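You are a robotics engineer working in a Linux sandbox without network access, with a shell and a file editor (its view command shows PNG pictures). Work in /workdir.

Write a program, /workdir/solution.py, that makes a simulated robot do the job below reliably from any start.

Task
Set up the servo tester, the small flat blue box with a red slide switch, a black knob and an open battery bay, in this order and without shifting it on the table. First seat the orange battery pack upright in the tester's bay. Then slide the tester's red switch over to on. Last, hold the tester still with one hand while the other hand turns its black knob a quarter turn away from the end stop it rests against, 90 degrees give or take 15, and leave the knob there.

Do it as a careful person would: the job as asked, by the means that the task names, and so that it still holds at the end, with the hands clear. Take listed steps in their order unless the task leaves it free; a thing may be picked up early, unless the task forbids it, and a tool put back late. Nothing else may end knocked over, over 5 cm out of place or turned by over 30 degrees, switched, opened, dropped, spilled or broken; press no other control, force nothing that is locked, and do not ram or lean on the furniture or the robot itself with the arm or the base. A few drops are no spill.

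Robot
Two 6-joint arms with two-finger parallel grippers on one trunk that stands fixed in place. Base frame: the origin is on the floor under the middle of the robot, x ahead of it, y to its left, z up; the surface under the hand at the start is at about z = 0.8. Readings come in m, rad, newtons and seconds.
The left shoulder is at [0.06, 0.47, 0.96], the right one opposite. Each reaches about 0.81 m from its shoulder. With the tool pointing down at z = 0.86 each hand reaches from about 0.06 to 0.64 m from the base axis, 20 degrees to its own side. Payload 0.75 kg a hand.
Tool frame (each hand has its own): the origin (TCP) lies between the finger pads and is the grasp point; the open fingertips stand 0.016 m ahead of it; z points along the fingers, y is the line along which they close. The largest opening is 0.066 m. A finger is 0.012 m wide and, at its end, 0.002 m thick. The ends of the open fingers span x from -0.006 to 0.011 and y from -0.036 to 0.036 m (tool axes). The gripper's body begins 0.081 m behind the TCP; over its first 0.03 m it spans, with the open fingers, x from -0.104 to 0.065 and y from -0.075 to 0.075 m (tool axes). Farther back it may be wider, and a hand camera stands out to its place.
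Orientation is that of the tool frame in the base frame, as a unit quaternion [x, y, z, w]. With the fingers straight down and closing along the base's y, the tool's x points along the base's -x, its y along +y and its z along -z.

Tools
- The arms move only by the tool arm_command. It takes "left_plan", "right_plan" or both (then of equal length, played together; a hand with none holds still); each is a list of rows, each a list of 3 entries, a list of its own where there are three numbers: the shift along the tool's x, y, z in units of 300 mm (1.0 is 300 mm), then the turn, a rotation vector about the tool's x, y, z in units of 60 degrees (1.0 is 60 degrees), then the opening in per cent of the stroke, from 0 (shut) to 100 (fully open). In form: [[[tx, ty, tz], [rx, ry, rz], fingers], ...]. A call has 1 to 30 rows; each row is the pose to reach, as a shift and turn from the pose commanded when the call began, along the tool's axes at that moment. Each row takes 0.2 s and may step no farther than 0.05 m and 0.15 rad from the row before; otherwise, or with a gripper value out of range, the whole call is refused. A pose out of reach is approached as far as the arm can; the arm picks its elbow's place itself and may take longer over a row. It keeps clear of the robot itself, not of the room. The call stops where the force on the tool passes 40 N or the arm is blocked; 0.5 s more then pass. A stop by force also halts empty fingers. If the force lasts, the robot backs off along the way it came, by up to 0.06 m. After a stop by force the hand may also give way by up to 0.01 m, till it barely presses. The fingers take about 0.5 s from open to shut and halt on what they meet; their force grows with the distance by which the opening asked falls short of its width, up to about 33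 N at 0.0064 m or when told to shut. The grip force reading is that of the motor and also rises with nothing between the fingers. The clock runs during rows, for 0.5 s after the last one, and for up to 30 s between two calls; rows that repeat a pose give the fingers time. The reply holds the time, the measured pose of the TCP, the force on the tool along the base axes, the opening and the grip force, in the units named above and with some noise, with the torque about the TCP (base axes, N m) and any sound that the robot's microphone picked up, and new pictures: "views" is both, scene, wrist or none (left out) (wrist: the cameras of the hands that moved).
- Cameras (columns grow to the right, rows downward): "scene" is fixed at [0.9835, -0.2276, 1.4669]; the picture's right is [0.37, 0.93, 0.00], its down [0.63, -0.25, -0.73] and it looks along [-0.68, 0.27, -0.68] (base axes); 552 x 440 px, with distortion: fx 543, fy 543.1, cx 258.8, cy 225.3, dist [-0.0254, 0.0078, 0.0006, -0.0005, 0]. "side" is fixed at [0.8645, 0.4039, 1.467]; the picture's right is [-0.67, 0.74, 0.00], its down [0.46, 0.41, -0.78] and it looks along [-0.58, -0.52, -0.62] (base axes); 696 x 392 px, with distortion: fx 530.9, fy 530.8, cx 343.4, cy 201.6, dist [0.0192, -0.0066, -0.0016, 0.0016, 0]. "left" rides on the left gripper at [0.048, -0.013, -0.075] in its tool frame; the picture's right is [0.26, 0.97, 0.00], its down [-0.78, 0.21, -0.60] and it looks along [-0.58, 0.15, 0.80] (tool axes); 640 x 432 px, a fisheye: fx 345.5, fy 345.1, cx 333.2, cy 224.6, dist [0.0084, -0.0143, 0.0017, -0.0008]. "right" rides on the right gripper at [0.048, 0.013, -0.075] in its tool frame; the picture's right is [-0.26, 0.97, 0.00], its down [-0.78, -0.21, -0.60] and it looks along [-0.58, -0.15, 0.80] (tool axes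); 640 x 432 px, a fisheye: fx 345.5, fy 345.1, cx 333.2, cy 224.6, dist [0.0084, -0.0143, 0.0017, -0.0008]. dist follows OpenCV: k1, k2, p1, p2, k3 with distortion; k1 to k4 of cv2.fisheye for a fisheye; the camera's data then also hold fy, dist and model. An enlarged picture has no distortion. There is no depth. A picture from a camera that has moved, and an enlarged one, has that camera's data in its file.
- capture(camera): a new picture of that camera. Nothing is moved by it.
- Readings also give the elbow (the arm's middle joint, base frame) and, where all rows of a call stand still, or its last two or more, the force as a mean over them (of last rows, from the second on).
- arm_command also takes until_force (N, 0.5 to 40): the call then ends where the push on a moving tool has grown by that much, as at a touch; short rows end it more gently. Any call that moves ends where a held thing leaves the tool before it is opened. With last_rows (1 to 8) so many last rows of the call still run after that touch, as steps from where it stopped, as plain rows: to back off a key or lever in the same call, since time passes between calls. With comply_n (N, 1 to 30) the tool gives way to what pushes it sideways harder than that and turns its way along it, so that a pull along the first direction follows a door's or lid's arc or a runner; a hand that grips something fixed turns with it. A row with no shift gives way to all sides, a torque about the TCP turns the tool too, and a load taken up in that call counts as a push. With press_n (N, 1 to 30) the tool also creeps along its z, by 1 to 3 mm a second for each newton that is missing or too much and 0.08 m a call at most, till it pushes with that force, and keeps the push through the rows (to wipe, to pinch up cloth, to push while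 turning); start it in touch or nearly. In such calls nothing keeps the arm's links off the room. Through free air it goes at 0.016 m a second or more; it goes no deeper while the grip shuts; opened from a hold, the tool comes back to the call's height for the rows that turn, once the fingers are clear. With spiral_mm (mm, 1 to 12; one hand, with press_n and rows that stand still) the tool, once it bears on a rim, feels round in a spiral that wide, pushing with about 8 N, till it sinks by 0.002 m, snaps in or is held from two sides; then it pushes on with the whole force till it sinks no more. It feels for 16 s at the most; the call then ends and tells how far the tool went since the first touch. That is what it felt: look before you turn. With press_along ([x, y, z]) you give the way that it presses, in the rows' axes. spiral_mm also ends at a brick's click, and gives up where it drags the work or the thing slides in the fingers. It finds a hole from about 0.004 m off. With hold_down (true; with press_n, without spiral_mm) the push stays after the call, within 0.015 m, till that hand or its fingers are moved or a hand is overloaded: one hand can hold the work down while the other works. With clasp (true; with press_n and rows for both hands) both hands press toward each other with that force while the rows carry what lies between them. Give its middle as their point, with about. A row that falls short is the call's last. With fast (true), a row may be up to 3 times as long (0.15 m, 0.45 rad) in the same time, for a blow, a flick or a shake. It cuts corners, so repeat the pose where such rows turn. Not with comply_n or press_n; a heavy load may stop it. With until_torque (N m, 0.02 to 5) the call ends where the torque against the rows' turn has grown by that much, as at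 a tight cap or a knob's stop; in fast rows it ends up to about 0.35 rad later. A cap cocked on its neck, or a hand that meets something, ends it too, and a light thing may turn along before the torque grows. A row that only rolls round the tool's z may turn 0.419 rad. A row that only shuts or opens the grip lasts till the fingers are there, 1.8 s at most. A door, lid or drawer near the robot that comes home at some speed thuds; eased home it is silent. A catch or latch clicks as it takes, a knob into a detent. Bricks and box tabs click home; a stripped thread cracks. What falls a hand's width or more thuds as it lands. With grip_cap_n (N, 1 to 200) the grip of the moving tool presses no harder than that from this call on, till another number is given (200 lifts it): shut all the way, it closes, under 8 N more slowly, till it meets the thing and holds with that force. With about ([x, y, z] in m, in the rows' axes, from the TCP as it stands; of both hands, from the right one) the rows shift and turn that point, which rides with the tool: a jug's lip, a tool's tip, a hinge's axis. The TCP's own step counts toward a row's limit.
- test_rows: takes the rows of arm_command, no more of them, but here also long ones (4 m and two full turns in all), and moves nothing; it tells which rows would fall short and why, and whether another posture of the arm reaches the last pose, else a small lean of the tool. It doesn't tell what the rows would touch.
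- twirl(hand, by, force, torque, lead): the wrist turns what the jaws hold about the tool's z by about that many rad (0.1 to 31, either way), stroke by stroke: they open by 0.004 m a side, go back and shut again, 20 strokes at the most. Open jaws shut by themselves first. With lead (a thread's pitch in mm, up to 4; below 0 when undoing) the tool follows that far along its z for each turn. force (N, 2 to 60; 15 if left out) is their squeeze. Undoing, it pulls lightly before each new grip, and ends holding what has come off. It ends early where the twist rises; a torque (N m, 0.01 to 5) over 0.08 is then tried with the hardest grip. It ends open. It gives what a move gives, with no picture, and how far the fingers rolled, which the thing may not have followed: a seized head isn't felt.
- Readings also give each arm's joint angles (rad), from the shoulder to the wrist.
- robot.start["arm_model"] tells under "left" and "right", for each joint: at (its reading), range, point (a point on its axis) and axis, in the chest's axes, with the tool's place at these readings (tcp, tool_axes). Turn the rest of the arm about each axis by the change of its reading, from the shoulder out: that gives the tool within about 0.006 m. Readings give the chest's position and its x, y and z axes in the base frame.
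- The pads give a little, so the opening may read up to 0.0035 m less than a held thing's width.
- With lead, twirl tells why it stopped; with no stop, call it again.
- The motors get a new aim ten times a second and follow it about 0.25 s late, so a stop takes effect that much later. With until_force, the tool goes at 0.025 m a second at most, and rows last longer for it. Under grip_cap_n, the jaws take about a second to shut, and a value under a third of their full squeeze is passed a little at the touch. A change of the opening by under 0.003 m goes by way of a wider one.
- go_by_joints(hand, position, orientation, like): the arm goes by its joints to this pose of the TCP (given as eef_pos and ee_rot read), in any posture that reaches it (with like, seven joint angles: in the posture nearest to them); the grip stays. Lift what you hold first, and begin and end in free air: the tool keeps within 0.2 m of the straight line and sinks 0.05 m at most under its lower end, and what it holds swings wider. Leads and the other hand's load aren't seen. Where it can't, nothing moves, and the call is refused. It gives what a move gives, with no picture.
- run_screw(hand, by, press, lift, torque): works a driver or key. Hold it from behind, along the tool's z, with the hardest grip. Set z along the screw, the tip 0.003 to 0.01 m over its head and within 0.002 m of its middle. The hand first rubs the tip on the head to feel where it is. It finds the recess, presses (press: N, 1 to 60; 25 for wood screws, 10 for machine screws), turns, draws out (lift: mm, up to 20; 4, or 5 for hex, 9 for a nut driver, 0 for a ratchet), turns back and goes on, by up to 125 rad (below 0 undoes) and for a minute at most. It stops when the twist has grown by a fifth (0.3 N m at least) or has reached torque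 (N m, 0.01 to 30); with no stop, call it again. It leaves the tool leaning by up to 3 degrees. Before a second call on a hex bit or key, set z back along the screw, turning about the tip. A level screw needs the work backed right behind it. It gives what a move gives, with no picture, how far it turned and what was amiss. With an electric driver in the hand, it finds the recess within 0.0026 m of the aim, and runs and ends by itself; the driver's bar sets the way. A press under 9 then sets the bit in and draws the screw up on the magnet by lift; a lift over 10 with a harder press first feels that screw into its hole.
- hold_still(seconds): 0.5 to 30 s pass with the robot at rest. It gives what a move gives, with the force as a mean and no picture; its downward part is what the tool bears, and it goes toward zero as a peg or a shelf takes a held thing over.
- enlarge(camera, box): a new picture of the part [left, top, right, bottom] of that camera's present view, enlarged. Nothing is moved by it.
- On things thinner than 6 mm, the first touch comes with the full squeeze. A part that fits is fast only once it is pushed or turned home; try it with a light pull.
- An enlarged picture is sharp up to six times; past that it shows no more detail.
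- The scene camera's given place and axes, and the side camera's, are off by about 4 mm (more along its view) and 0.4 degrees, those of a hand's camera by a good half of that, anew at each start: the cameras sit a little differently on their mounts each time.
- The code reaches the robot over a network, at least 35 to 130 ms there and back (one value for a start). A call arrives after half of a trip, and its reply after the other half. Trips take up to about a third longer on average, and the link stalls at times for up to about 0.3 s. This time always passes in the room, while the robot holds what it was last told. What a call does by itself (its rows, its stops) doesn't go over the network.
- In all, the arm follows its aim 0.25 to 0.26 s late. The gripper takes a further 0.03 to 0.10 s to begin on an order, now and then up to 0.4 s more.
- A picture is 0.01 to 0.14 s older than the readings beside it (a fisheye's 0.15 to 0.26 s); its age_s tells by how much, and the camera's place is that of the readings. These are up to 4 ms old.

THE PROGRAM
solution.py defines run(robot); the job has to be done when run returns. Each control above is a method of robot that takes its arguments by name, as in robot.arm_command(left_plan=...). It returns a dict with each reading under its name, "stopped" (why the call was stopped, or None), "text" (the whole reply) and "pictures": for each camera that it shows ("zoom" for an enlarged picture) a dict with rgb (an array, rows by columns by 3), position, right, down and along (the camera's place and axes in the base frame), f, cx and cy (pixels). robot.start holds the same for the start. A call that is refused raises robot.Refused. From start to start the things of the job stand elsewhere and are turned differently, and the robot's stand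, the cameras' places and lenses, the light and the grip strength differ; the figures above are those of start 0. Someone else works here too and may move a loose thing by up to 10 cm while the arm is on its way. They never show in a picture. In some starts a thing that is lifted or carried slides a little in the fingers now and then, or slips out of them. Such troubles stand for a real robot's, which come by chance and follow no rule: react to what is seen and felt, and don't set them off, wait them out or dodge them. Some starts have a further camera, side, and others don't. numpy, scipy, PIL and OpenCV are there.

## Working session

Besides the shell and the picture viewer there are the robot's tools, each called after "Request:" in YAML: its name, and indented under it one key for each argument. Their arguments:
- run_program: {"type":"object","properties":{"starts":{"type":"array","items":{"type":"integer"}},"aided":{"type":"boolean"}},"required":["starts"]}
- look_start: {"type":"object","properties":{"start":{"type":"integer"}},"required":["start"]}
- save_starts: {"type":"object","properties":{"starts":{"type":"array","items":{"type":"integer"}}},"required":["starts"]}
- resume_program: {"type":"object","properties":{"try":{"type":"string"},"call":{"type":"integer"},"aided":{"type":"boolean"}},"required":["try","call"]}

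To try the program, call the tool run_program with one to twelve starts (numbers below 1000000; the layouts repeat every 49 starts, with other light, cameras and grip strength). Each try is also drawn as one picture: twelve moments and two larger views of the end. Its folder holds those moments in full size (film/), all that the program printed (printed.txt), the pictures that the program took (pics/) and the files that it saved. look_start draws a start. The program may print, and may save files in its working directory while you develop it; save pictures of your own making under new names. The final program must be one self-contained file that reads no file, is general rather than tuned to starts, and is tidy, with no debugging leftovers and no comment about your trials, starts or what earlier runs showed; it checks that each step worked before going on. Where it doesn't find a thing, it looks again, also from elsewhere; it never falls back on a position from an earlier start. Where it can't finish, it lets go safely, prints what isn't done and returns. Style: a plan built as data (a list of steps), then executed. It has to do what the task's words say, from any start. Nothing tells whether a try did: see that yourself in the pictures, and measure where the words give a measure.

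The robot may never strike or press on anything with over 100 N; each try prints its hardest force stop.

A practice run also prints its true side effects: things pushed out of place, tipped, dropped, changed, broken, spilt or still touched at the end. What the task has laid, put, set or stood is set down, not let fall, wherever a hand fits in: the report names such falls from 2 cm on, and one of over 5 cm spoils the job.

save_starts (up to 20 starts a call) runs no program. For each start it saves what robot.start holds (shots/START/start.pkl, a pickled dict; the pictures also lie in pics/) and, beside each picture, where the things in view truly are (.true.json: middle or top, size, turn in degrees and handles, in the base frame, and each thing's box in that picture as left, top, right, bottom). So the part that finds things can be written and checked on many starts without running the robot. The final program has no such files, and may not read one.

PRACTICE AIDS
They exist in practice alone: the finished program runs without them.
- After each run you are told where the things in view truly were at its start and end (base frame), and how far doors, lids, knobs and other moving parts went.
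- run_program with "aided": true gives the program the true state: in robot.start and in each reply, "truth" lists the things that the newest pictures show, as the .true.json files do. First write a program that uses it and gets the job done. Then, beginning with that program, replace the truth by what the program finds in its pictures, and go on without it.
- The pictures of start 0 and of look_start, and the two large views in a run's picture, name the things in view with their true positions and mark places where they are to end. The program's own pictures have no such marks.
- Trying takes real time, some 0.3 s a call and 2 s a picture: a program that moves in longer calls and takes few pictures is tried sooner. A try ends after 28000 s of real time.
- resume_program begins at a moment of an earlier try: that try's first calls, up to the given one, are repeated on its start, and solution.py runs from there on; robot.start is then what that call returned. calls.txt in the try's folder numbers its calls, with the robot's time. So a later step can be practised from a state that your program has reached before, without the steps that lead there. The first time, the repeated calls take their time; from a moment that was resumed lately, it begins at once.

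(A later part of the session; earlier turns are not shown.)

```bash
cd /workdir; ls; wc -l dev/*.py solution.py; cat dev/job.py
```

```text
dev
dev_bak1
dev_bak2
dev_bak3
layouts.json
mont.py
p.sh
pics
runs
s.sh
shots
solution.py
start0
summ.py
summ2.py
tile.py
    14 dev/a1.py
    30 dev/a2.py
    25 dev/a3.py
    13 dev/a4.py
    61 dev/a5.py
    41 dev/a6.py
    24 dev/a7.py
    14 dev/a8.py
   361 dev/arm.py
   100 dev/base.py
   206 dev/bench.py
    13 dev/build.py
    10 dev/c1.py
    18 dev/c2.py
    13 dev/c3.py
    24 dev/c4.py
    11 dev/c5.py
    23 dev/c6.py
    14 dev/c7.py
    35 dev/c8.py
    24 dev/dbg.py
    68 dev/devtail.py
    35 dev/e1.py
    24 dev/e2.py
    14 dev/e3.py
    15 dev/e4.py
    30 dev/e5.py
    85 dev/geom.py
    13 dev/j1.py
   291 dev/job.py
   235 dev/plan.py
    17 dev/shifts.py
    16 dev/slips.py
    19 dev/t2.py
    22 dev/t3.py
    16 dev/t_carry.py
    12 dev/t_k.py
    13 dev/t_lie.py
    29 dev/t_lie2.py
    12 dev/t_plan.py
    22 dev/t_rand.py
    14 dev/t_sl.py
    27 dev/t_sl2.py
    15 dev/t_spot.py
    11 dev/t_survey.py
    18 dev/t_turn.py
    25 dev/t_vant.py
    19 dev/t_wrong.py
    15 dev/v1.py
   454 dev/vision.py
     9 dev/x5.py
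  1705 solution.py
  4374 total
from bench import *
# ------------------------------------------------------------------ the job

QUARTER_TURN = rad(90)
HOLD_FORCE = 16


class Job:
    """The steps' actions and checks, and the way back to order after trouble."""

    def __init__(self, robot):
        readings, aims = dict(robot.start), {}
        self.arms = [Arm(robot, side, readings, aims) for side in ('left', 'right')]
        self.bench = Bench(robot, self.arms)
        self.troubles = Trouble, robot.Refused
        self.down = []              # the arms that work among the things, in the order that they came
        self.held = None            # how a hand holds the battery pack, with where it was taken from as its goal
        self.lost = False

    def perform(self, step):
        """Works at a step until its check passes. After trouble the hands withdraw and all is looked over anew."""
        for _ in range(step.tries):
            if not self.lost and step.done(self):
                break
            note('==', 'recover' if self.lost else step.name)  #DBG
            try:
                (Job.survey if self.lost else step.act)(self)
                self.lost = False
            except self.troubles as trouble:
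                print(f'While trying to {step.name}: {trouble}.')
                self.lost = True
                for arm in self.down:
                    arm.shunned.append(arm.pose[:3, :3])
            truth(self)  #DBG
        return not self.lost and step.done(self)

    # ---- coming and going

    def calibrate(self, arm, pose):
        """Has the hand sight the tester from the vantage of a pose or, failing that and given room, from overhead."""
        bench = self.bench
        vantage = arm.vantage(pose, bench.tester)
        arm.travel(vantage)
        sights = bench.sight_tester(arm)
        if not sights and self.down == [arm]:
            for lookout in (arm.overhead(bench.tester[:3, 3]), vantage):
                arm.travel(lookout)
                sights += bench.sight_tester(arm)
        if not sights:
            raise Trouble(f'the {arm.side} hand does not see the tester where it should')

    def enter(self, arm, pose, opening):
        """Brings the hand to just above a pose at the tester, calibrating it on the way."""
        self.down.append(arm)
        arm.grip = opening
        self.calibrate(arm, pose)
        arm.move(raised(pose, HOVER))
        self.bench.sight_tester(arm)

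    def descend(self, arm, pose):
        arm.move(raised(pose, 9 * MM), 2 * MM)
        arm.move(pose, 1.2 * MM)
        if arm.miss(pose) > 4 * MM:
            raise Trouble(f'the {arm.side} hand does not get down to its place')

    def leave(self, arm):
        """Lifts a hand off what it works at, back to its vantage. Only the battery pack stays held."""
        carrying = self.holding() is arm
        arm.ease()
        if not carrying and arm.opening > arm.grip + 5 * MM:
            arm.set_grip(arm.opening + 14 * MM)
        pose = arm.pose
        lifted = raised(pose, 32 * MM if carrying else HOVER)
        arm.follow(line(pose, lifted) + line(lifted, arm.vantage(pose, self.bench.tester)))
        self.down.remove(arm)

    def withdraw(self):
        """Parks both hands, the last to come first."""
        for arm in sorted(self.arms, key=lambda arm: -self.down.index(arm) if arm in self.down else -2):
            if arm in self.down:
                self.leave(arm)
            arm.park()

    def holding(self):
        """The arm that still holds the battery pack, if any."""
        if self.held and self.held.arm.opening < 12 * MM:
            self.held = None
        return self.held and self.held.arm

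    def look_over(self):
        self.withdraw()
        self.bench.review()
        if not self.bench.seated and not self.holding():
            self.bench.find_pack()

    def let_go(self):
        """Stands a held battery pack back where it came from, and clears the hands."""
        for act in (self.withdraw, lambda: self.holding() and self.put(self.held.goal, False), self.withdraw):
            try:
                act()
            except self.troubles as trouble:
                print(f'While letting go: {trouble}.')

    # ---- survey

    def survey(self):
        self.withdraw()
        for arm in self.arms:
            arm.forget()
        self.bench.find_tester()
        self.look_over()

    def surveyed(self):
        return self.bench.pack is not None

    # ---- battery pack

    def carry_pack(self):
        """Takes the battery pack to the bay, or else to a spot where it can be grasped better."""
        bench = self.bench
        in_hand = self.holding()
        move, to_seat = plan_carry(self.arms, bench.tester, bench.pack, bench.free_spots, self.held)
        arm = move.arm
        arm.grip = 0 if in_hand else STROKE
        self.down.append(arm)
        if to_seat:
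            self.calibrate(arm, raised(move.goal @ move.grasp, 0 if in_hand else -45 * MM))
        if not in_hand:
            self.pick(move)
        self.put(move.goal, to_seat)
        self.look_over()

    def pick(self, move):
        bench, arm, planned = self.bench, move.arm, self.bench.pack
        arm.travel(arm.vantage(planned @ move.grasp, planned))
        bench.sight_pack(arm, on_table(8 * MM, rad(10)))
        for back in (0.4, 0, 0):
            distance, angle = gap(planned, bench.pack)
            if distance > 30 * MM or angle > rad(15):
                raise Trouble('the battery pack is not where it was')
            grasp = bench.pack @ move.grasp
            if arm.miss(grasp) > 1.5 * MM:
                arm.move(blend(grasp, arm.vantage(grasp, bench.pack), back), 1.0 if back else 1.5 * MM)
                bench.sight_pack(arm, on_table(3 * MM, rad(5)))
        arm.set_grip(0)
        note('gripped', arm.opening, move.width, show(inv(bench.pack @ move.grasp) @ arm.pose))  #DBG
        if abs(arm.opening - move.width + 1.5 * MM) > 3.5 * MM:
            raise Trouble('the fingers did not close on the battery pack')
        self.held = Carry(arm, inv(bench.pack) @ arm.pose, move.width, bench.pack)

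    def check_grasp(self):
        """Measures anew how the battery pack sits in the hand."""
        arm = self.holding()
        if not arm:
            raise Trouble('the battery pack has slipped out of the fingers')
        self.bench.track_pack(arm, arm.pose @ inv(self.held.grasp))
        self.held = self.held._replace(grasp=inv(self.bench.pack) @ arm.pose)

    def put(self, goal, at_bay):
        bench, arm = self.bench, self.held.arm
        self.down = [arm]
        depth = BAY_RIM - BAY_FLOOR if at_bay else 0
        arm.travel(arm.drawn_in(raised(goal, depth + 40 * MM) @ self.held.grasp), self.holding)
        self.check_grasp()
        above = raised(goal, depth + 7 * MM)
        arm.move(raised(above, 7 * MM) @ self.held.grasp)
        for _ in range(4):
            arm.move(above @ self.held.grasp, (1 if at_bay else 3) * MM)
            self.check_grasp()
            foot = carry(inv(above) @ bench.pack, -UP * PACK[1, 2])
            note('off', show(inv(above) @ bench.pack), np.round(foot * 1e3, 1))  #DBG
            if not at_bay or norm(foot[:2]) < 1.2 * MM and gap(above, bench.pack)[1] < rad(2.5):
                break
        for height in (depth - 8 * MM, 2 * MM) if at_bay else (2 * MM,):
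            pose = raised(goal, height) @ self.held.grasp
            arm.follow(line(arm.pose, pose, 8 * MM), free=False)
            note('lowered', show(inv(pose) @ arm.pose), np.round((arm.pose - pose)[:3, 3] * 1e3, 1))  #DBG
            if (arm.pose - pose)[2, 3] > 5.5 * MM:
                raise Trouble('the battery pack does not go down')
        arm.press(5)
        note('pressed', show(inv(goal) @ arm.pose @ inv(self.held.grasp)))  #DBG
        arm.ease()
        self.held = None
        self.leave(arm)
        bench.seated = at_bay

    def pack_seated(self):
        return self.bench.seated

    # ---- switch

    def slide_switch(self):
        """Pushes the switch's cap along with a fingertip, a few millimetres at a time, until it is at its end."""
        bench, before = self.bench, self.bench.slid
        arm, opening, pose = plan_slide(self.arms, bench.tester, before)
        self.enter(arm, pose, opening)
        self.descend(arm, pose)
        way, ahead, clicked = bench.tester[:3, 0], 0.0, False
        for _ in range(14):
            least_rest = SWITCH_TRAVEL - max(bench.slid, before + ahead - PUSH_GAP)
            step = MM if clicked else np.clip(least_rest, 2 * MM, 4 * MM)
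            arm.follow(line(arm.pose, moved(pose, way * (ahead + step))), free=False)
            ahead = (arm.pose - pose)[:3, 3] @ way
            if clicked:
                bench.slid = SWITCH_TRAVEL
            elif 'click' in arm.heard:
                bench.slid, clicked = SWITCH_TRAVEL - MM, True
            bench.watch_switch(arm)
            note('   pushed', np.round((arm.pose - pose)[:3, 3] @ bench.tester[:3, :3] * 1e3, 1))  #DBG
            if bench.slid > SWITCH_TRAVEL - 0.6 * MM or ahead > SWITCH_TRAVEL - before + 4 * PUSH_GAP:
                break
        arm.move(moved(arm.pose, -way * PUSH_GAP))
        self.leave(arm)
        self.look_over()

    def switched_on(self):
        return self.bench.slid > SWITCH_TRAVEL - 1.2 * MM

    # ---- knob

    def rest_of_turn(self):
        """The angle that the knob has yet to turn, counterclockwise from above."""
        bench = self.bench
        return bench.end_stop + np.sign(DIAL_MIDDLE - bench.end_stop) * QUARTER_TURN - bench.pointer

    def turn_knob(self):
        """One hand holds the tester down while the other turns the knob, in as many strokes as it takes."""
        bench = self.bench
        if bench.pointer is None:
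            raise Trouble("the knob's pointer is not to be seen")
        arm, start, stroke, holder, hold = plan_turn(self.arms, bench.tester, self.rest_of_turn())
        self.enter(holder, hold, 0)
        self.descend(holder, hold)
        holder.press(HOLD_FORCE)
        note('holding', show(inv(bench.tester) @ holder.pose), show(inv(bench.tester) @ hold))  #DBG
        self.check_hold(holder, hold)
        self.enter(arm, start, KNOB_OPENING)
        for _ in range(int(QUARTER_TURN / abs(stroke)) + 3):
            angle = np.clip(self.rest_of_turn(), -abs(stroke), abs(stroke))
            axis = carry(bench.tester, KNOB_GRIP)
            start = moved(start, (axis - carry(start, PAD)) * [1, 1, 0])
            self.descend(arm, start if angle * stroke > 0 else moved(start, spin=-UP * angle, pivot=axis))
            self.check_hold(holder, hold)
            self.twist(arm, axis, angle)
            lifted = raised(arm.pose, HOVER)
            arm.follow(line(arm.pose, lifted) + line(lifted, raised(start, HOVER)))
            bench.read_controls(bench.inspect() + bench.sight_tester(arm))
            note('turned', np.degrees(bench.end_stop - bench.pointer), 'holder', show(inv(hold) @ holder.pose))  #DBG
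            truth(self)  #DBG
            if abs(self.rest_of_turn()) < rad(6):
                break
        self.look_over()

    def check_hold(self, holder, hold):
        """Makes sure that the holding hand bears on the tester; a stop of either arm takes its push off."""
        if not holder.settled:
            holder.press(HOLD_FORCE)
        if (holder.pose - hold)[2, 3] < -SHORT - 4 * MM:
            raise Trouble('the holding hand has missed the tester')

    def twist(self, arm, axis, angle):
        """Grips the knob, turns it by the angle and lets go."""
        arm.set_grip(0, 12)
        note('knob gripped', arm.opening, np.round((carry(arm.pose, PAD) - axis) * 1e3, 1), 'bend %.2f' % arm.q[2])  #DBG
        if not 17 * MM < arm.opening < 28 * MM:
            raise Trouble('the fingers did not close on the knob')
        gripped = arm.pose
        arm.follow(swung(gripped, axis, angle, int(abs(angle) / rad(4)) + 2)[1:], free=False)
        self.bench.pointer += rotvec(arm.pose[:3, :3] @ gripped[:3, :3].T)[2]
        arm.set_grip(KNOB_OPENING)

    def knob_turned(self):
        return self.bench.pointer is not None and abs(self.rest_of_turn()) < rad(9)


Step = namedtuple('Step', 'name act done tries')

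PLAN = [
    Step('find the tester and the battery pack', Job.survey, Job.surveyed, 3),
    Step('seat the battery pack in the bay', Job.carry_pack, Job.pack_seated, 16),
    Step('slide the switch to on', Job.slide_switch, Job.switched_on, 7),
    Step('turn the knob a quarter turn while holding the tester', Job.turn_knob, Job.knob_turned, 7),
]


def run(robot):
    job = Job(robot)
    if not all(job.perform(step) for step in PLAN):
        job.let_go()
    undone = [step.name for step in PLAN if not step.done(job)]
    print('Not done: ' + '; '.join(undone) + '.' if undone else 'All steps are done.')
```

```bash
cd /workdir/dev; python3 shifts.py 029; cat shifts.py
```

```text
029_start2019 seat 0.0/0.0 slide 0.0/0.0 turn 2.3/-1.4 true 2.2/2 |  | cost 5.3 r tilt36 bank  0 bend0.64 lift1.19 -45 hold l tilt48 bank-47 bend0.92 lift1.05 [-56.  37.  49.]
029_start2020 seat 0.0/0.0 slide 0.4/0.1 turn 5.6/5.0 true 5.8/5 |  | cost 4.6 r tilt16 bank 16 bend0.83 lift1.03 -45 hold l tilt54 bank-31 bend0.77 lift1.21 [ 55. -37.  25.]
029_start2022 seat 0.0/0.0 slide 0.0/0.0 turn 2.1/1.8 true 1.4/2 |  | cost 4.6 r tilt 9 bank  8 bend0.69 lift1.10 -45 hold l tilt54 bank-31 bend0.66 lift1.26 [ 55. -38.  25.]
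029_start2037 seat 0.0/0.0 slide 0.0/0.0 turn 2.3/2.3 true 2.2/3 |  | cost 9.6 r tilt22 bank 16 bend0.58 lift1.17 -15 hold l tilt54 bank-31 bend0.65 lift1.26 [57. 36. 25.]
029_start2041 seat 0.0/0.0 slide 0.0/0.0 turn 2.8/-1.2 true 2.8/1 |  | cost 3.1 l tilt45 bank -8 bend0.96 lift1.05 -45 hold r tilt40 bank 24 bend0.83 lift1.11 [-55. -35.  24.]
029_start3000 seat 0.0/0.0 slide 0.0/0.0 turn 1.7/-1.9 true 2.0/2 |  | cost 4.7 r tilt16 bank 16 bend0.85 lift1.02 -45 hold l tilt60 bank 34 bend0.71 lift1.27 [ 57. -36.  25.]
029_start3006 seat 0.0/0.0 slide 0.0/0.0 turn 1.7/2.9 true 2.0/3 |  | cost 4.4 r tilt11 bank  8 bend0.76 lift1.06 -90 hold l tilt60 bank 59 bend0.72 lift1.22 [-59.  34.  50.]
029_start3020 seat 0.0/0.0 slide 0.8/0.4 turn 3.1/0.5 true 2.2/1 |  | cost 3.6 r tilt48 bank  0 bend0.59 lift1.26 -45 hold l tilt40 bank-24 bend0.90 lift1.07 [62. 37. 24.]
029_start308 seat 0.1/-0.1 slide 0.0/0.0 turn 3.6/-0.3 true 3.6/1 |  | cost 2.1 r tilt40 bank  0 bend0.83 lift1.10 -45 hold l tilt40 bank-13 bend1.29 lift0.87 [-54. -26.  24.]
029_start359 seat 0.0/0.0 slide 0.0/0.0 turn 3.5/-1.3 true 3.6/2 |  | cost 1.2 r tilt24 bank  0 bend1.22 lift0.84 -90 hold l tilt40 bank-24 bend1.19 lift0.92 [-54. -25.  24.]
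029_start560 seat 0.4/0.1 slide 0.0/0.0 turn 2.2/-0.7 true 2.2/1 |  | cost 2.1 r tilt32 bank  0 bend0.81 lift1.08 -45 hold l tilt40 bank-13 bend1.21 lift0.91 [-54. -19.  24.]
12 [[0.  0.  2.3 2.2 2. ]
 [0.  0.  3.2 3.  2.2]
 [0.1 0.3 3.6 3.6 3. ]
 [0.4 0.8 5.6 5.8 5. ]]
import sys,glob,re,numpy as np
rows=[]
for d in sorted(sum([glob.glob(f'/workdir/runs/{r}*') for r in sys.argv[1:]],[])):
    ph=None; S={'seat':np.zeros(3),'slide':np.zeros(3),'turn':np.zeros(3)}; cost=''; pushes=[]; T=[]
    for l in open(d+'/notes.txt'):
        if l.startswith('== ') and l.split()[1] in S: ph=l.split()[1]
        if l.startswith('inspect') and ph:
            v=np.array(re.findall(r'-?\d+\.\d',l[l.rindex('['):]),float); S[ph]+=v[[0,1,5]]
        if l.startswith('turn cost'): cost=l[5:].strip()
        if 'pushed' in l: pushes.append(re.findall(r'-?\d+\.\d?',l)[0])
        if 'heard: click' in l and ph=='slide': pushes.append('c')
        m=re.search(r'tester \(\[([-\d.]+), ([-\d.]+), [\d.]+\], ([-\d.]+)',l)
        if m: T.append(np.array(m.groups(),float))
    tot=T[-1]-T[0]
    rows.append([np.hypot(*S[k][:2]) for k in S]+[np.hypot(*tot[:2])*1e3,abs((tot[2]+180)%360-180)])
    if max(rows[-1][:4])>1.7: print(d[14:],' '.join('%s %.1f/%.1f'%(k,np.hypot(*S[k][:2]),S[k][2]) for k in S),'true %.1f/%.0f'%tuple(rows[-1][3:]),'|',' '.join(pushes) if rows[-1][1]>1.2 else '','|',cost if rows[-1][2]>1.2 else '')
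print(len(rows),np.percentile(rows,[50,75,90,100],axis=0).round(1))
```

```bash
cd /workdir/dev; cat arm.py
```

```text
from vision import *
# ------------------------------------------------------------------ one arm

STROKE = 66 * MM
PAD = np.array([3.5, 0, 10]) * MM           # middle of the finger pads, in the tool frame
TIP = np.array([3.5, 0, 16.3]) * MM         # middle and half size of the shut fingertips' end
TIP_HALF = np.array([4.8, 2.9, 0]) * MM
CAMERA, GAZE = np.array([48, 0, -75]) * MM, 0.24    # the hand camera's place, and the slope of its best line of sight
SAFE_HEIGHT = TABLE + 0.125                 # above this a hand, with or without the battery, clears everything
ELBOW_CRANK = np.arctan(0.2)                # the upper arm's line lies this far off the joints' zero
JOINT_STIFFNESS = np.array([136, 136, 136, 28, 40, 40])


class Trouble(Exception):
    """A step cannot go on as it was planned."""


def hand_shape(side, opening):
    """The gripper as spheres in the tool frame, from the fingertips back: rows of x, y, z and radius."""
    rows = []
    for z in (14.4, 9, 3, -5, -15, -28, -44, -64):
        back = 16.3 - z
        half = min(1.45 + 0.205 * back, 15)
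        xs = np.linspace(max(-1.3 - 0.356 * back, -25) + half, 8.3 + 0.21 * back - half, 2 + (z > 5))
        rows += [(x, sign * (opening / 2 / MM + half), z, 1.2 * half) for x in xs for sign in (-1, 1)]
    rows += [(x, y, -96, 16.5) for x in (-14, 14) for y in np.linspace(-64, 64, 7)]
    rows += [(0, 0, z, 32) for z in (-130, -165, -200)]
    rows += [(-50, 0, -128, 20), (-90, 0, -120, 31), (54, 14.5 if side == 'right' else -14.5, -83, 15)]
    return np.array(rows) * MM


def placed(poses, shape):
    return shape[:, :3] @ np.swapaxes(poses[..., :3, :3], -1, -2) + poses[..., None, :3, 3]


def lowest(poses, shape):
    return (placed(poses, shape)[..., 2] - shape[:, 3]).min(-1)


def raised(poses, height):
    return frame(UP * height) @ poses


def clearance(poses, shape, obstacles):
    """Least distance of the shape, at each pose, from the obstacles: pairs of a pose and a box."""
    result = np.full(poses.shape[:-2], np.inf)
    for pose, box in obstacles:
        beyond = np.abs(placed(inv(pose) @ poses, shape) - box.mean(0)) - (box[1] - box[0]) / 2
        distance = np.sqrt((np.maximum(beyond, 0) ** 2) @ np.ones(3))
        result = np.minimum(result, (distance - shape[:, 3]).min(-1))
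    return result


def line(start, goal, step=25 * MM):
    """Poses along a straight move, closer together toward its ends."""
    distance, angle = gap(start, goal)
    count = int(1.5 * max(distance / step, angle / 0.11) + min(distance / (5 * MM), 2)) + 2
    return [blend(start, goal, s) for s in (1 - np.cos(np.linspace(0, np.pi, count + 1)[1:])) / 2]


class Linkage:
    """Kinematics in six angles: waist, shoulder, elbow bend, forearm roll, wrist pitch, wrist roll.

    The bias holds an offset for each angle, a shift of the whole arm and a turn of the tool."""

    def __init__(self, start, side):
        model = start['arm_model'][side]
        points = np.array(model['point'])
        self.side = side
        self.shoulder = points[1] + np.round(start['chest position'], 3)
        self.upper, self.fore = norm(points[3] - points[1]), norm(points[5] - points[3])
        self.hand = norm(model['tcp'] - points[5])
        self.bias = np.zeros(12)
        self.shunned = []           # the tool's axes at moments of trouble; later plans keep away from them

    def wrist(self, poses):
        return poses[..., :3, 3] - self.hand * self.flange(poses)[..., 2] - self.shoulder - self.bias[6:9]

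    def flange(self, poses):
        return poses[..., :3, :3] @ turn(-self.bias[9:])

    def joints(self, poses):
        w = self.wrist(poses)
        d, out = norm(w, axis=-1), unit(w * [1, 1, 0])
        bend = np.arccos(np.clip((d * d - self.upper ** 2 - self.fore ** 2) / (2 * self.upper * self.fore), -1, 1))
        lift = np.arccos(w[..., 2] / d) - np.arcsin(np.clip(self.fore * np.sin(bend) / d, -1, 1))
        c, s = np.cos(lift + bend)[..., None], np.sin(lift + bend)[..., None]
        M = np.stack([c * out - s * UP, np.cross(UP, out), s * out + c * UP], -2) @ self.flange(poses)
        return np.stack([np.arctan2(w[..., 1], w[..., 0]), lift, bend, np.arctan2(M[..., 1, 2], M[..., 0, 2]),
                         np.arccos(np.clip(M[..., 2, 2], -1, 1)), np.arctan2(M[..., 2, 1], -M[..., 2, 0])],
                        -1) - self.bias[:6]

    def forward(self, q):
        q = q + self.bias[:6]
        upper = turn(UP * q[0]) @ turn([0, q[1], 0])
        fore = upper @ turn([0, q[2], 0])
        R = fore @ Rotation.from_euler('ZYZ', q[3:]).as_matrix()
        reach = self.upper * upper[:, 2] + self.fore * fore[:, 2] + self.hand * R[:, 2]
        return frame(self.shoulder + self.bias[6:9] + reach, R @ turn(self.bias[9:]))

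    def jacobian(self, q):
        T = self.forward(q)
        nudged = [self.forward(q + step) for step in np.eye(6) * 1e-5]
        return np.array([np.r_[U[:3, 3] - T[:3, 3], rotvec(U[:3, :3] @ T[:3, :3].T)] for U in nudged]).T / 1e-5

    def outward(self, point):
        return heading(point - self.shoulder)

    def strain(self, poses):
        """How awkward each pose is for the arm; infinite near a joint's end or a straight joint."""
        _, lift, bend, roll, pitch, spin = np.moveaxis(self.joints(poses), -1, 0)
        tilt = np.arccos(np.clip(-poses[..., 2, 2], -1, 1))
        fine = (lift < 1.36) & (bend > 0.4) & (bend < 2.6) & (np.abs(roll) < 1.7)
        fine &= (pitch > 0.3) & (pitch < 2.05) & (np.abs(spin) < 2.85)
        cost = (tilt ** 2 + 8 * np.maximum(0.9 - bend, 0) ** 2 + 120 * np.maximum(0.62 - bend, 0) ** 2
                + 40 * np.maximum(lift - 1.25, 0) ** 2 + 6 * np.maximum(0.6 - pitch, 0) ** 2 + 0.03 * spin ** 2)
        return np.where(fine, cost, np.inf)

    def drawn_in(self, pose):
        """The pose, drawn toward the shoulder as far as it takes to keep the elbow well bent."""
        w = self.wrist(pose)
        excess = norm(w[:2]) - np.sqrt((0.93 * (self.upper + self.fore)) ** 2 - w[2] ** 2)
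        return moved(pose, -max(excess, 0) * unit(w * [1, 1, 0]))

    def vantage(self, pose, subject):
        """Where the hand, drawn back from the pose, has the subject in the clear part of its camera's picture."""
        pose = moved(pose, UP * 30 * MM - pose[:3, 2] * [120, 120, 60] * MM)
        x, y, z = carry(inv(pose), subject[:3, 3]) - CAMERA
        aside = pose[:3, :3] @ [x + GAZE * z, y / 2, 0] * [1, 1, 0]
        return self.drawn_in(moved(pose, unit(aside) * min(norm(aside), 50 * MM)))

    def aloft(self, pose):
        lack = SAFE_HEIGHT - lowest(pose, hand_shape(self.side, STROKE))
        return self.drawn_in(raised(pose, lack)) if lack > 0 else pose

    def route(self, start, goal):
        """Poses that lead up from the start, across by the joints and down to the goal."""
        first, last = self.aloft(start), self.aloft(goal)
        a, b = self.joints(first), self.joints(last)
        distance, angle = gap(first, last)
        count = int(1.25 * max(distance / 0.04, angle / 0.12, np.abs(b - a).max() / 0.14)) + 2
        s = np.linspace(0, 1, count + 1)[1:]
        across = [self.aloft(self.forward(a + k * (b - a))) for k in s - 0.1 * np.sin(2 * np.pi * s)]
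        return line(start, first) * (first is not start) + across + line(last, goal) * (last is not goal)

    def overhead(self, place):
        """A pose from which the hand's camera looks down on a place, tilted as far as it takes for a distant one."""
        for tilt in range(10, 50, 5):
            pose = self.drawn_in(frame([*place[:2], 1.02], lean(self.outward(place), rad(tilt))))
            x, _, z = carry(inv(pose), place) - CAMERA
            if x + GAZE * z > 0:
                break
        return pose

    @property
    def home(self):
        return self.overhead(np.array([0.33, 0.76 * self.shoulder[1], TABLE]))

    def spheres(self, poses, opening):
        """Hand and forearm at each pose, as rows of x, y, z and radius in the base frame."""
        shape, q = hand_shape(self.side, opening), self.joints(poses)
        wrist = self.shoulder + self.wrist(poses)
        slope = (q[..., 1] + q[..., 2])[..., None]
        back = -np.sin(slope) * unit(self.wrist(poses) * [1, 1, 0]) - np.cos(slope) * UP
        forearm = wrist[..., None, :] + back[..., None, :] * np.array([[0.05], [0.1], [0.15]])
        centres = np.concatenate([placed(poses, shape), forearm], -2)
        radii = np.broadcast_to(np.r_[shape[:, 3], [35 * MM] * 3], centres.shape[:-1])
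        return np.concatenate([centres, radii[..., None]], -1)


class Friction:
    """How far each joint rests from its command: a sag, less a drag in the direction of its last move."""

    def __init__(self, linkage):
        self.linkage = linkage
        self.terms = np.array([[0, 27, 6, 0, 1, 0], [2, 20, 7, 2.5, 3, 2.5]]).T * 1e-3
        self.bounds = self.terms + np.multiply.outer([-1, 1], self.terms * [0, 0.6] + [0.014, 0.001])
        self.doubt = np.array([np.diag([sag, drag]) ** 2 for sag, drag in
                               zip([1, 3, 3, 2, 2, 2], [1, 3, 2, 1.5, 1.5, 1.5])]) * 1e-6

    def weights(self, q, way):
        load = np.ones(6)
        load[1] = norm((self.linkage.forward(q)[:3, 3] - self.linkage.shoulder)[:2]) / 0.5
        return np.c_[load, -way * load]

    def lag(self, q, way=np.zeros(6)):
        return (self.terms * self.weights(q, way)).sum(1)

    def learn(self, q, way, miss, travel):
        """Kalman update from a free move's miss; the sag is the less certain, the more the posture changed."""
        self.doubt[:, 0, 0] += (np.array([1, 2, 3, 6, 5, 6]) * 1e-3 * min(0.15 + 2 * travel, 1)) ** 2
        h = self.weights(q, way) * np.abs(way)[:, None]
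        pull = np.einsum('jab,jb->ja', self.doubt, h)
        gain = pull / ((pull * h).sum(1) + 2.5e-3 ** 2)[:, None]
        self.terms = np.clip(self.terms + gain * np.clip(miss, -0.015, 0.015)[:, None], *self.bounds)
        self.doubt -= gain[:, :, None] * pull[:, None]


class Arm(Linkage):
    """Moves one arm precisely: it learns the joints' friction from the readings and their bias from its camera.

    Both arms share the latest readings, and the aims: the joint angles last commanded, which any stop voids."""

    def __init__(self, robot, side, readings, aims):
        super().__init__(robot.start, side)
        self.robot, self.readings, self.aims = robot, readings, aims
        self.plain = Linkage(robot.start, side)
        self.forget()
        self.friction = Friction(self.plain)
        self.grip, self.heard = STROKE, ''
        picture = robot.start['pictures'][side]
        view = View(picture, camera_pose(picture), spread(3 * MM, rad(0.15)))
        fit([view], [Body([('finger', finger_outline(self.opening), None)], self.read)], 10 * MM)
        self.mount = inv(self.read) @ view.pose

    @property
    def read(self):
        return frame(self.readings[self.side + '_eef_pos'],
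                     Rotation.from_quat(self.readings[self.side + '_ee_rot']).as_matrix())

    @property
    def q(self):
        """The joints' readings, refined by the finer reading of the tool's place."""
        mirror = 1 if self.side == 'right' else -1
        q = np.delete(self.readings[self.side + '_joint angles'], 2) * [mirror, 1, 1, mirror, 1, mirror]
        q[1:3] += ELBOW_CRANK, -ELBOW_CRANK
        return q + np.linalg.pinv(self.plain.jacobian(q)[:3]) @ (self.read - self.plain.forward(q))[:3, 3]

    @property
    def pose(self):
        return self.forward(self.q)

    @property
    def slack(self):
        """The command under which the arm stays where it is and presses on nothing."""
        return self.q - self.friction.lag(self.q)

    @property
    def opening(self):
        return self.readings[self.side + '_opening']

    def forget(self):
        self.bias = np.zeros(12)
        self.doubt = np.diag(np.repeat([0.012, 0.03, 9 * MM, 0.004], [2, 4, 3, 3]) ** 2)

    def bias_effect(self):
        return np.c_[self.jacobian(self.q), block_diag(np.eye(3), self.pose[:3, :3])]

    def snap(self):
        self.doubt[6:, 6:] += spread(0.5 * MM, 0.003)
        return self.robot.capture(camera=self.side)['pictures'][self.side]

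    def view(self, picture, blinds):
        """The hand camera's picture, placed as well as the arm's bias is known."""
        effect = self.bias_effect()
        return View(picture, self.pose @ self.mount, effect @ self.doubt @ effect.T, self.pose[:3, 3], blinds)

    def learn(self, view):
        """Kalman update of the bias from a fitted view of this hand's camera."""
        gain = self.doubt @ self.bias_effect().T @ inv(view.prior_doubt)
        self.bias += gain @ view.drift()
        self.doubt += gain @ (view.doubt - view.prior_doubt) @ gain.T
        self.bias[6:9] += (view.pose @ inv(self.mount) - self.pose)[:3, 3]

    @property
    def settled(self):
        return self.side in self.aims

    def commanded(self):
        """The joint angles last commanded. Where they are not known, a move to where the arm stands settles them."""
        if not self.settled:
            aim = self.slack
            pose = self.plain.forward(aim)
            self.readings.update(self.robot.go_by_joints(
                hand=self.side, position=pose[:3, 3].tolist(), like=list(self.readings[self.side + '_joint angles']),
                orientation=Rotation.from_matrix(pose[:3, :3]).as_quat().tolist()))
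            self.aims[self.side] = aim
        return self.aims[self.side]

    def send(self, aims, **options):
        """Commands the joint angles one after the other; tells whether all went through without a stop."""
        rows, at = [], self.commanded()
        for aim in aims:
            distance, angle = gap(self.plain.forward(at), self.plain.forward(aim))
            count = int(max(distance / 0.046, angle / 0.138, np.abs(aim - at).max() / 0.2)) + 1
            rows += [at + (aim - at) * (k + 1) / count for k in range(count)]
            at = aim
        for batch in np.array_split(rows, (len(rows) + 29) // 30):
            steps = [inv(self.plain.forward(self.commanded())) @ self.plain.forward(aim) for aim in batch]
            plan = [[(D[:3, 3] / 0.3).tolist(), (rotvec(D[:3, :3]) / rad(60)).tolist(), 100 * self.grip / STROKE]
                    for D in steps]
            reply = self.robot.arm_command(**{self.side + '_plan': plan}, **options)
            self.readings.update(reply)
            if reply['stopped'] or 'reach' in reply['text']: note('   !!', self.side, reply['stopped'], [l for l in reply['text'].split('\n') if 'reach' in l])  #DBG
            self.aims[self.side], self.heard = batch[-1], str(reply.get('heard'))
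            if reply['stopped']:
                self.aims.clear()
                return False
        return True

    def follow(self, poses, free=True):
        """Runs through the poses with each joint led by its friction, then eases the lead so that nothing creeps.

        What a move through free air misses by teaches the friction."""
        lag, start = self.friction.lag, self.q
        aims, at, way = [], start, np.zeros(6)
        for q in self.joints(np.array(poses)):
            before, way = way, np.where(np.abs(q - at) > 4e-4, np.sign(q - at), way)
            if np.abs(lag(at, way) - lag(at, before)).max() > 5e-3:
                aims.append(at - lag(at, way))
            aims.append(q - lag(q, way))
            at = q
        done = self.send(aims + aims[-1:] * 2 + [at - lag(at)])
        if done and free:
            self.friction.learn(at, way, self.q - at, norm(at - start))
        note('   %5.1f %s n%2d way %s miss %s mm %s terms %s' % (self.readings['clock'], self.side[0], len(aims), ''.join('-0+'[int(w) + 1] for w in way), np.round((self.q - at) * 1e3).astype(int), np.round((self.pose - poses[-1])[:3, 3] * 1e3, 1), np.round(self.friction.terms * 1e3).astype(int).tolist()))  #DBG
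        return done

    def move(self, goal, within=1.0, tries=4):
        """Goes straight to the goal and corrects until the fingertips are within so many metres of it."""
        for _ in range(tries):
            if self.follow(line(self.pose, goal)) and self.miss(goal) < within:
                break

    def miss(self, goal):
        """The fingertips' distance from the goal, of which height counts half."""
        return norm((carry(self.pose, TIP) - carry(goal, TIP)) * [1, 1, 0.5])

    def travel(self, goal, go_on=lambda: True):
        """Goes to the goal over the top of everything, as long as the function says to go on."""
        for _ in range(8):
            if self.follow(self.route(self.pose, goal)) and self.miss(goal) < 15 * MM or not go_on():
                return
            self.aims.pop(self.side, None)
        raise Trouble(f'the {self.side} hand does not get where it should')

    def reach(self, goal):
        """Travels to the goal unless the hand is near it already."""
        if self.miss(goal) > 30 * MM or gap(self.pose, goal)[1] > rad(15):
            self.travel(goal)

    def park(self):
        self.reach(self.home)

    def set_grip(self, opening, force=200):
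        self.grip = min(opening, STROKE)
        self.send([self.commanded()] * 2, grip_cap_n=force)

    def lead(self, force):
        """How far each joint's command must run ahead for the hand to press down with the force."""
        return self.jacobian(self.q)[2] * -force / JOINT_STIFFNESS

    def press(self, force):
        """Leans down on what is just under the hand, and stays so."""
        start = self.q - self.friction.lag(self.q, np.eye(6)[1])
        self.send([start + self.lead(force) * s for s in (0, 0.2, 0.4, 0.6, 0.8, 1, 1)])
        note('   press', self.side, 'lead', np.round(self.lead(force) * 1e3), 'e', np.round((self.q - self.commanded()) * 1e3), self.readings[self.side + '_ft_force'])  #DBG

    def ease(self):
        """Takes off whatever the arm presses with."""
        self.send([self.slack])
```

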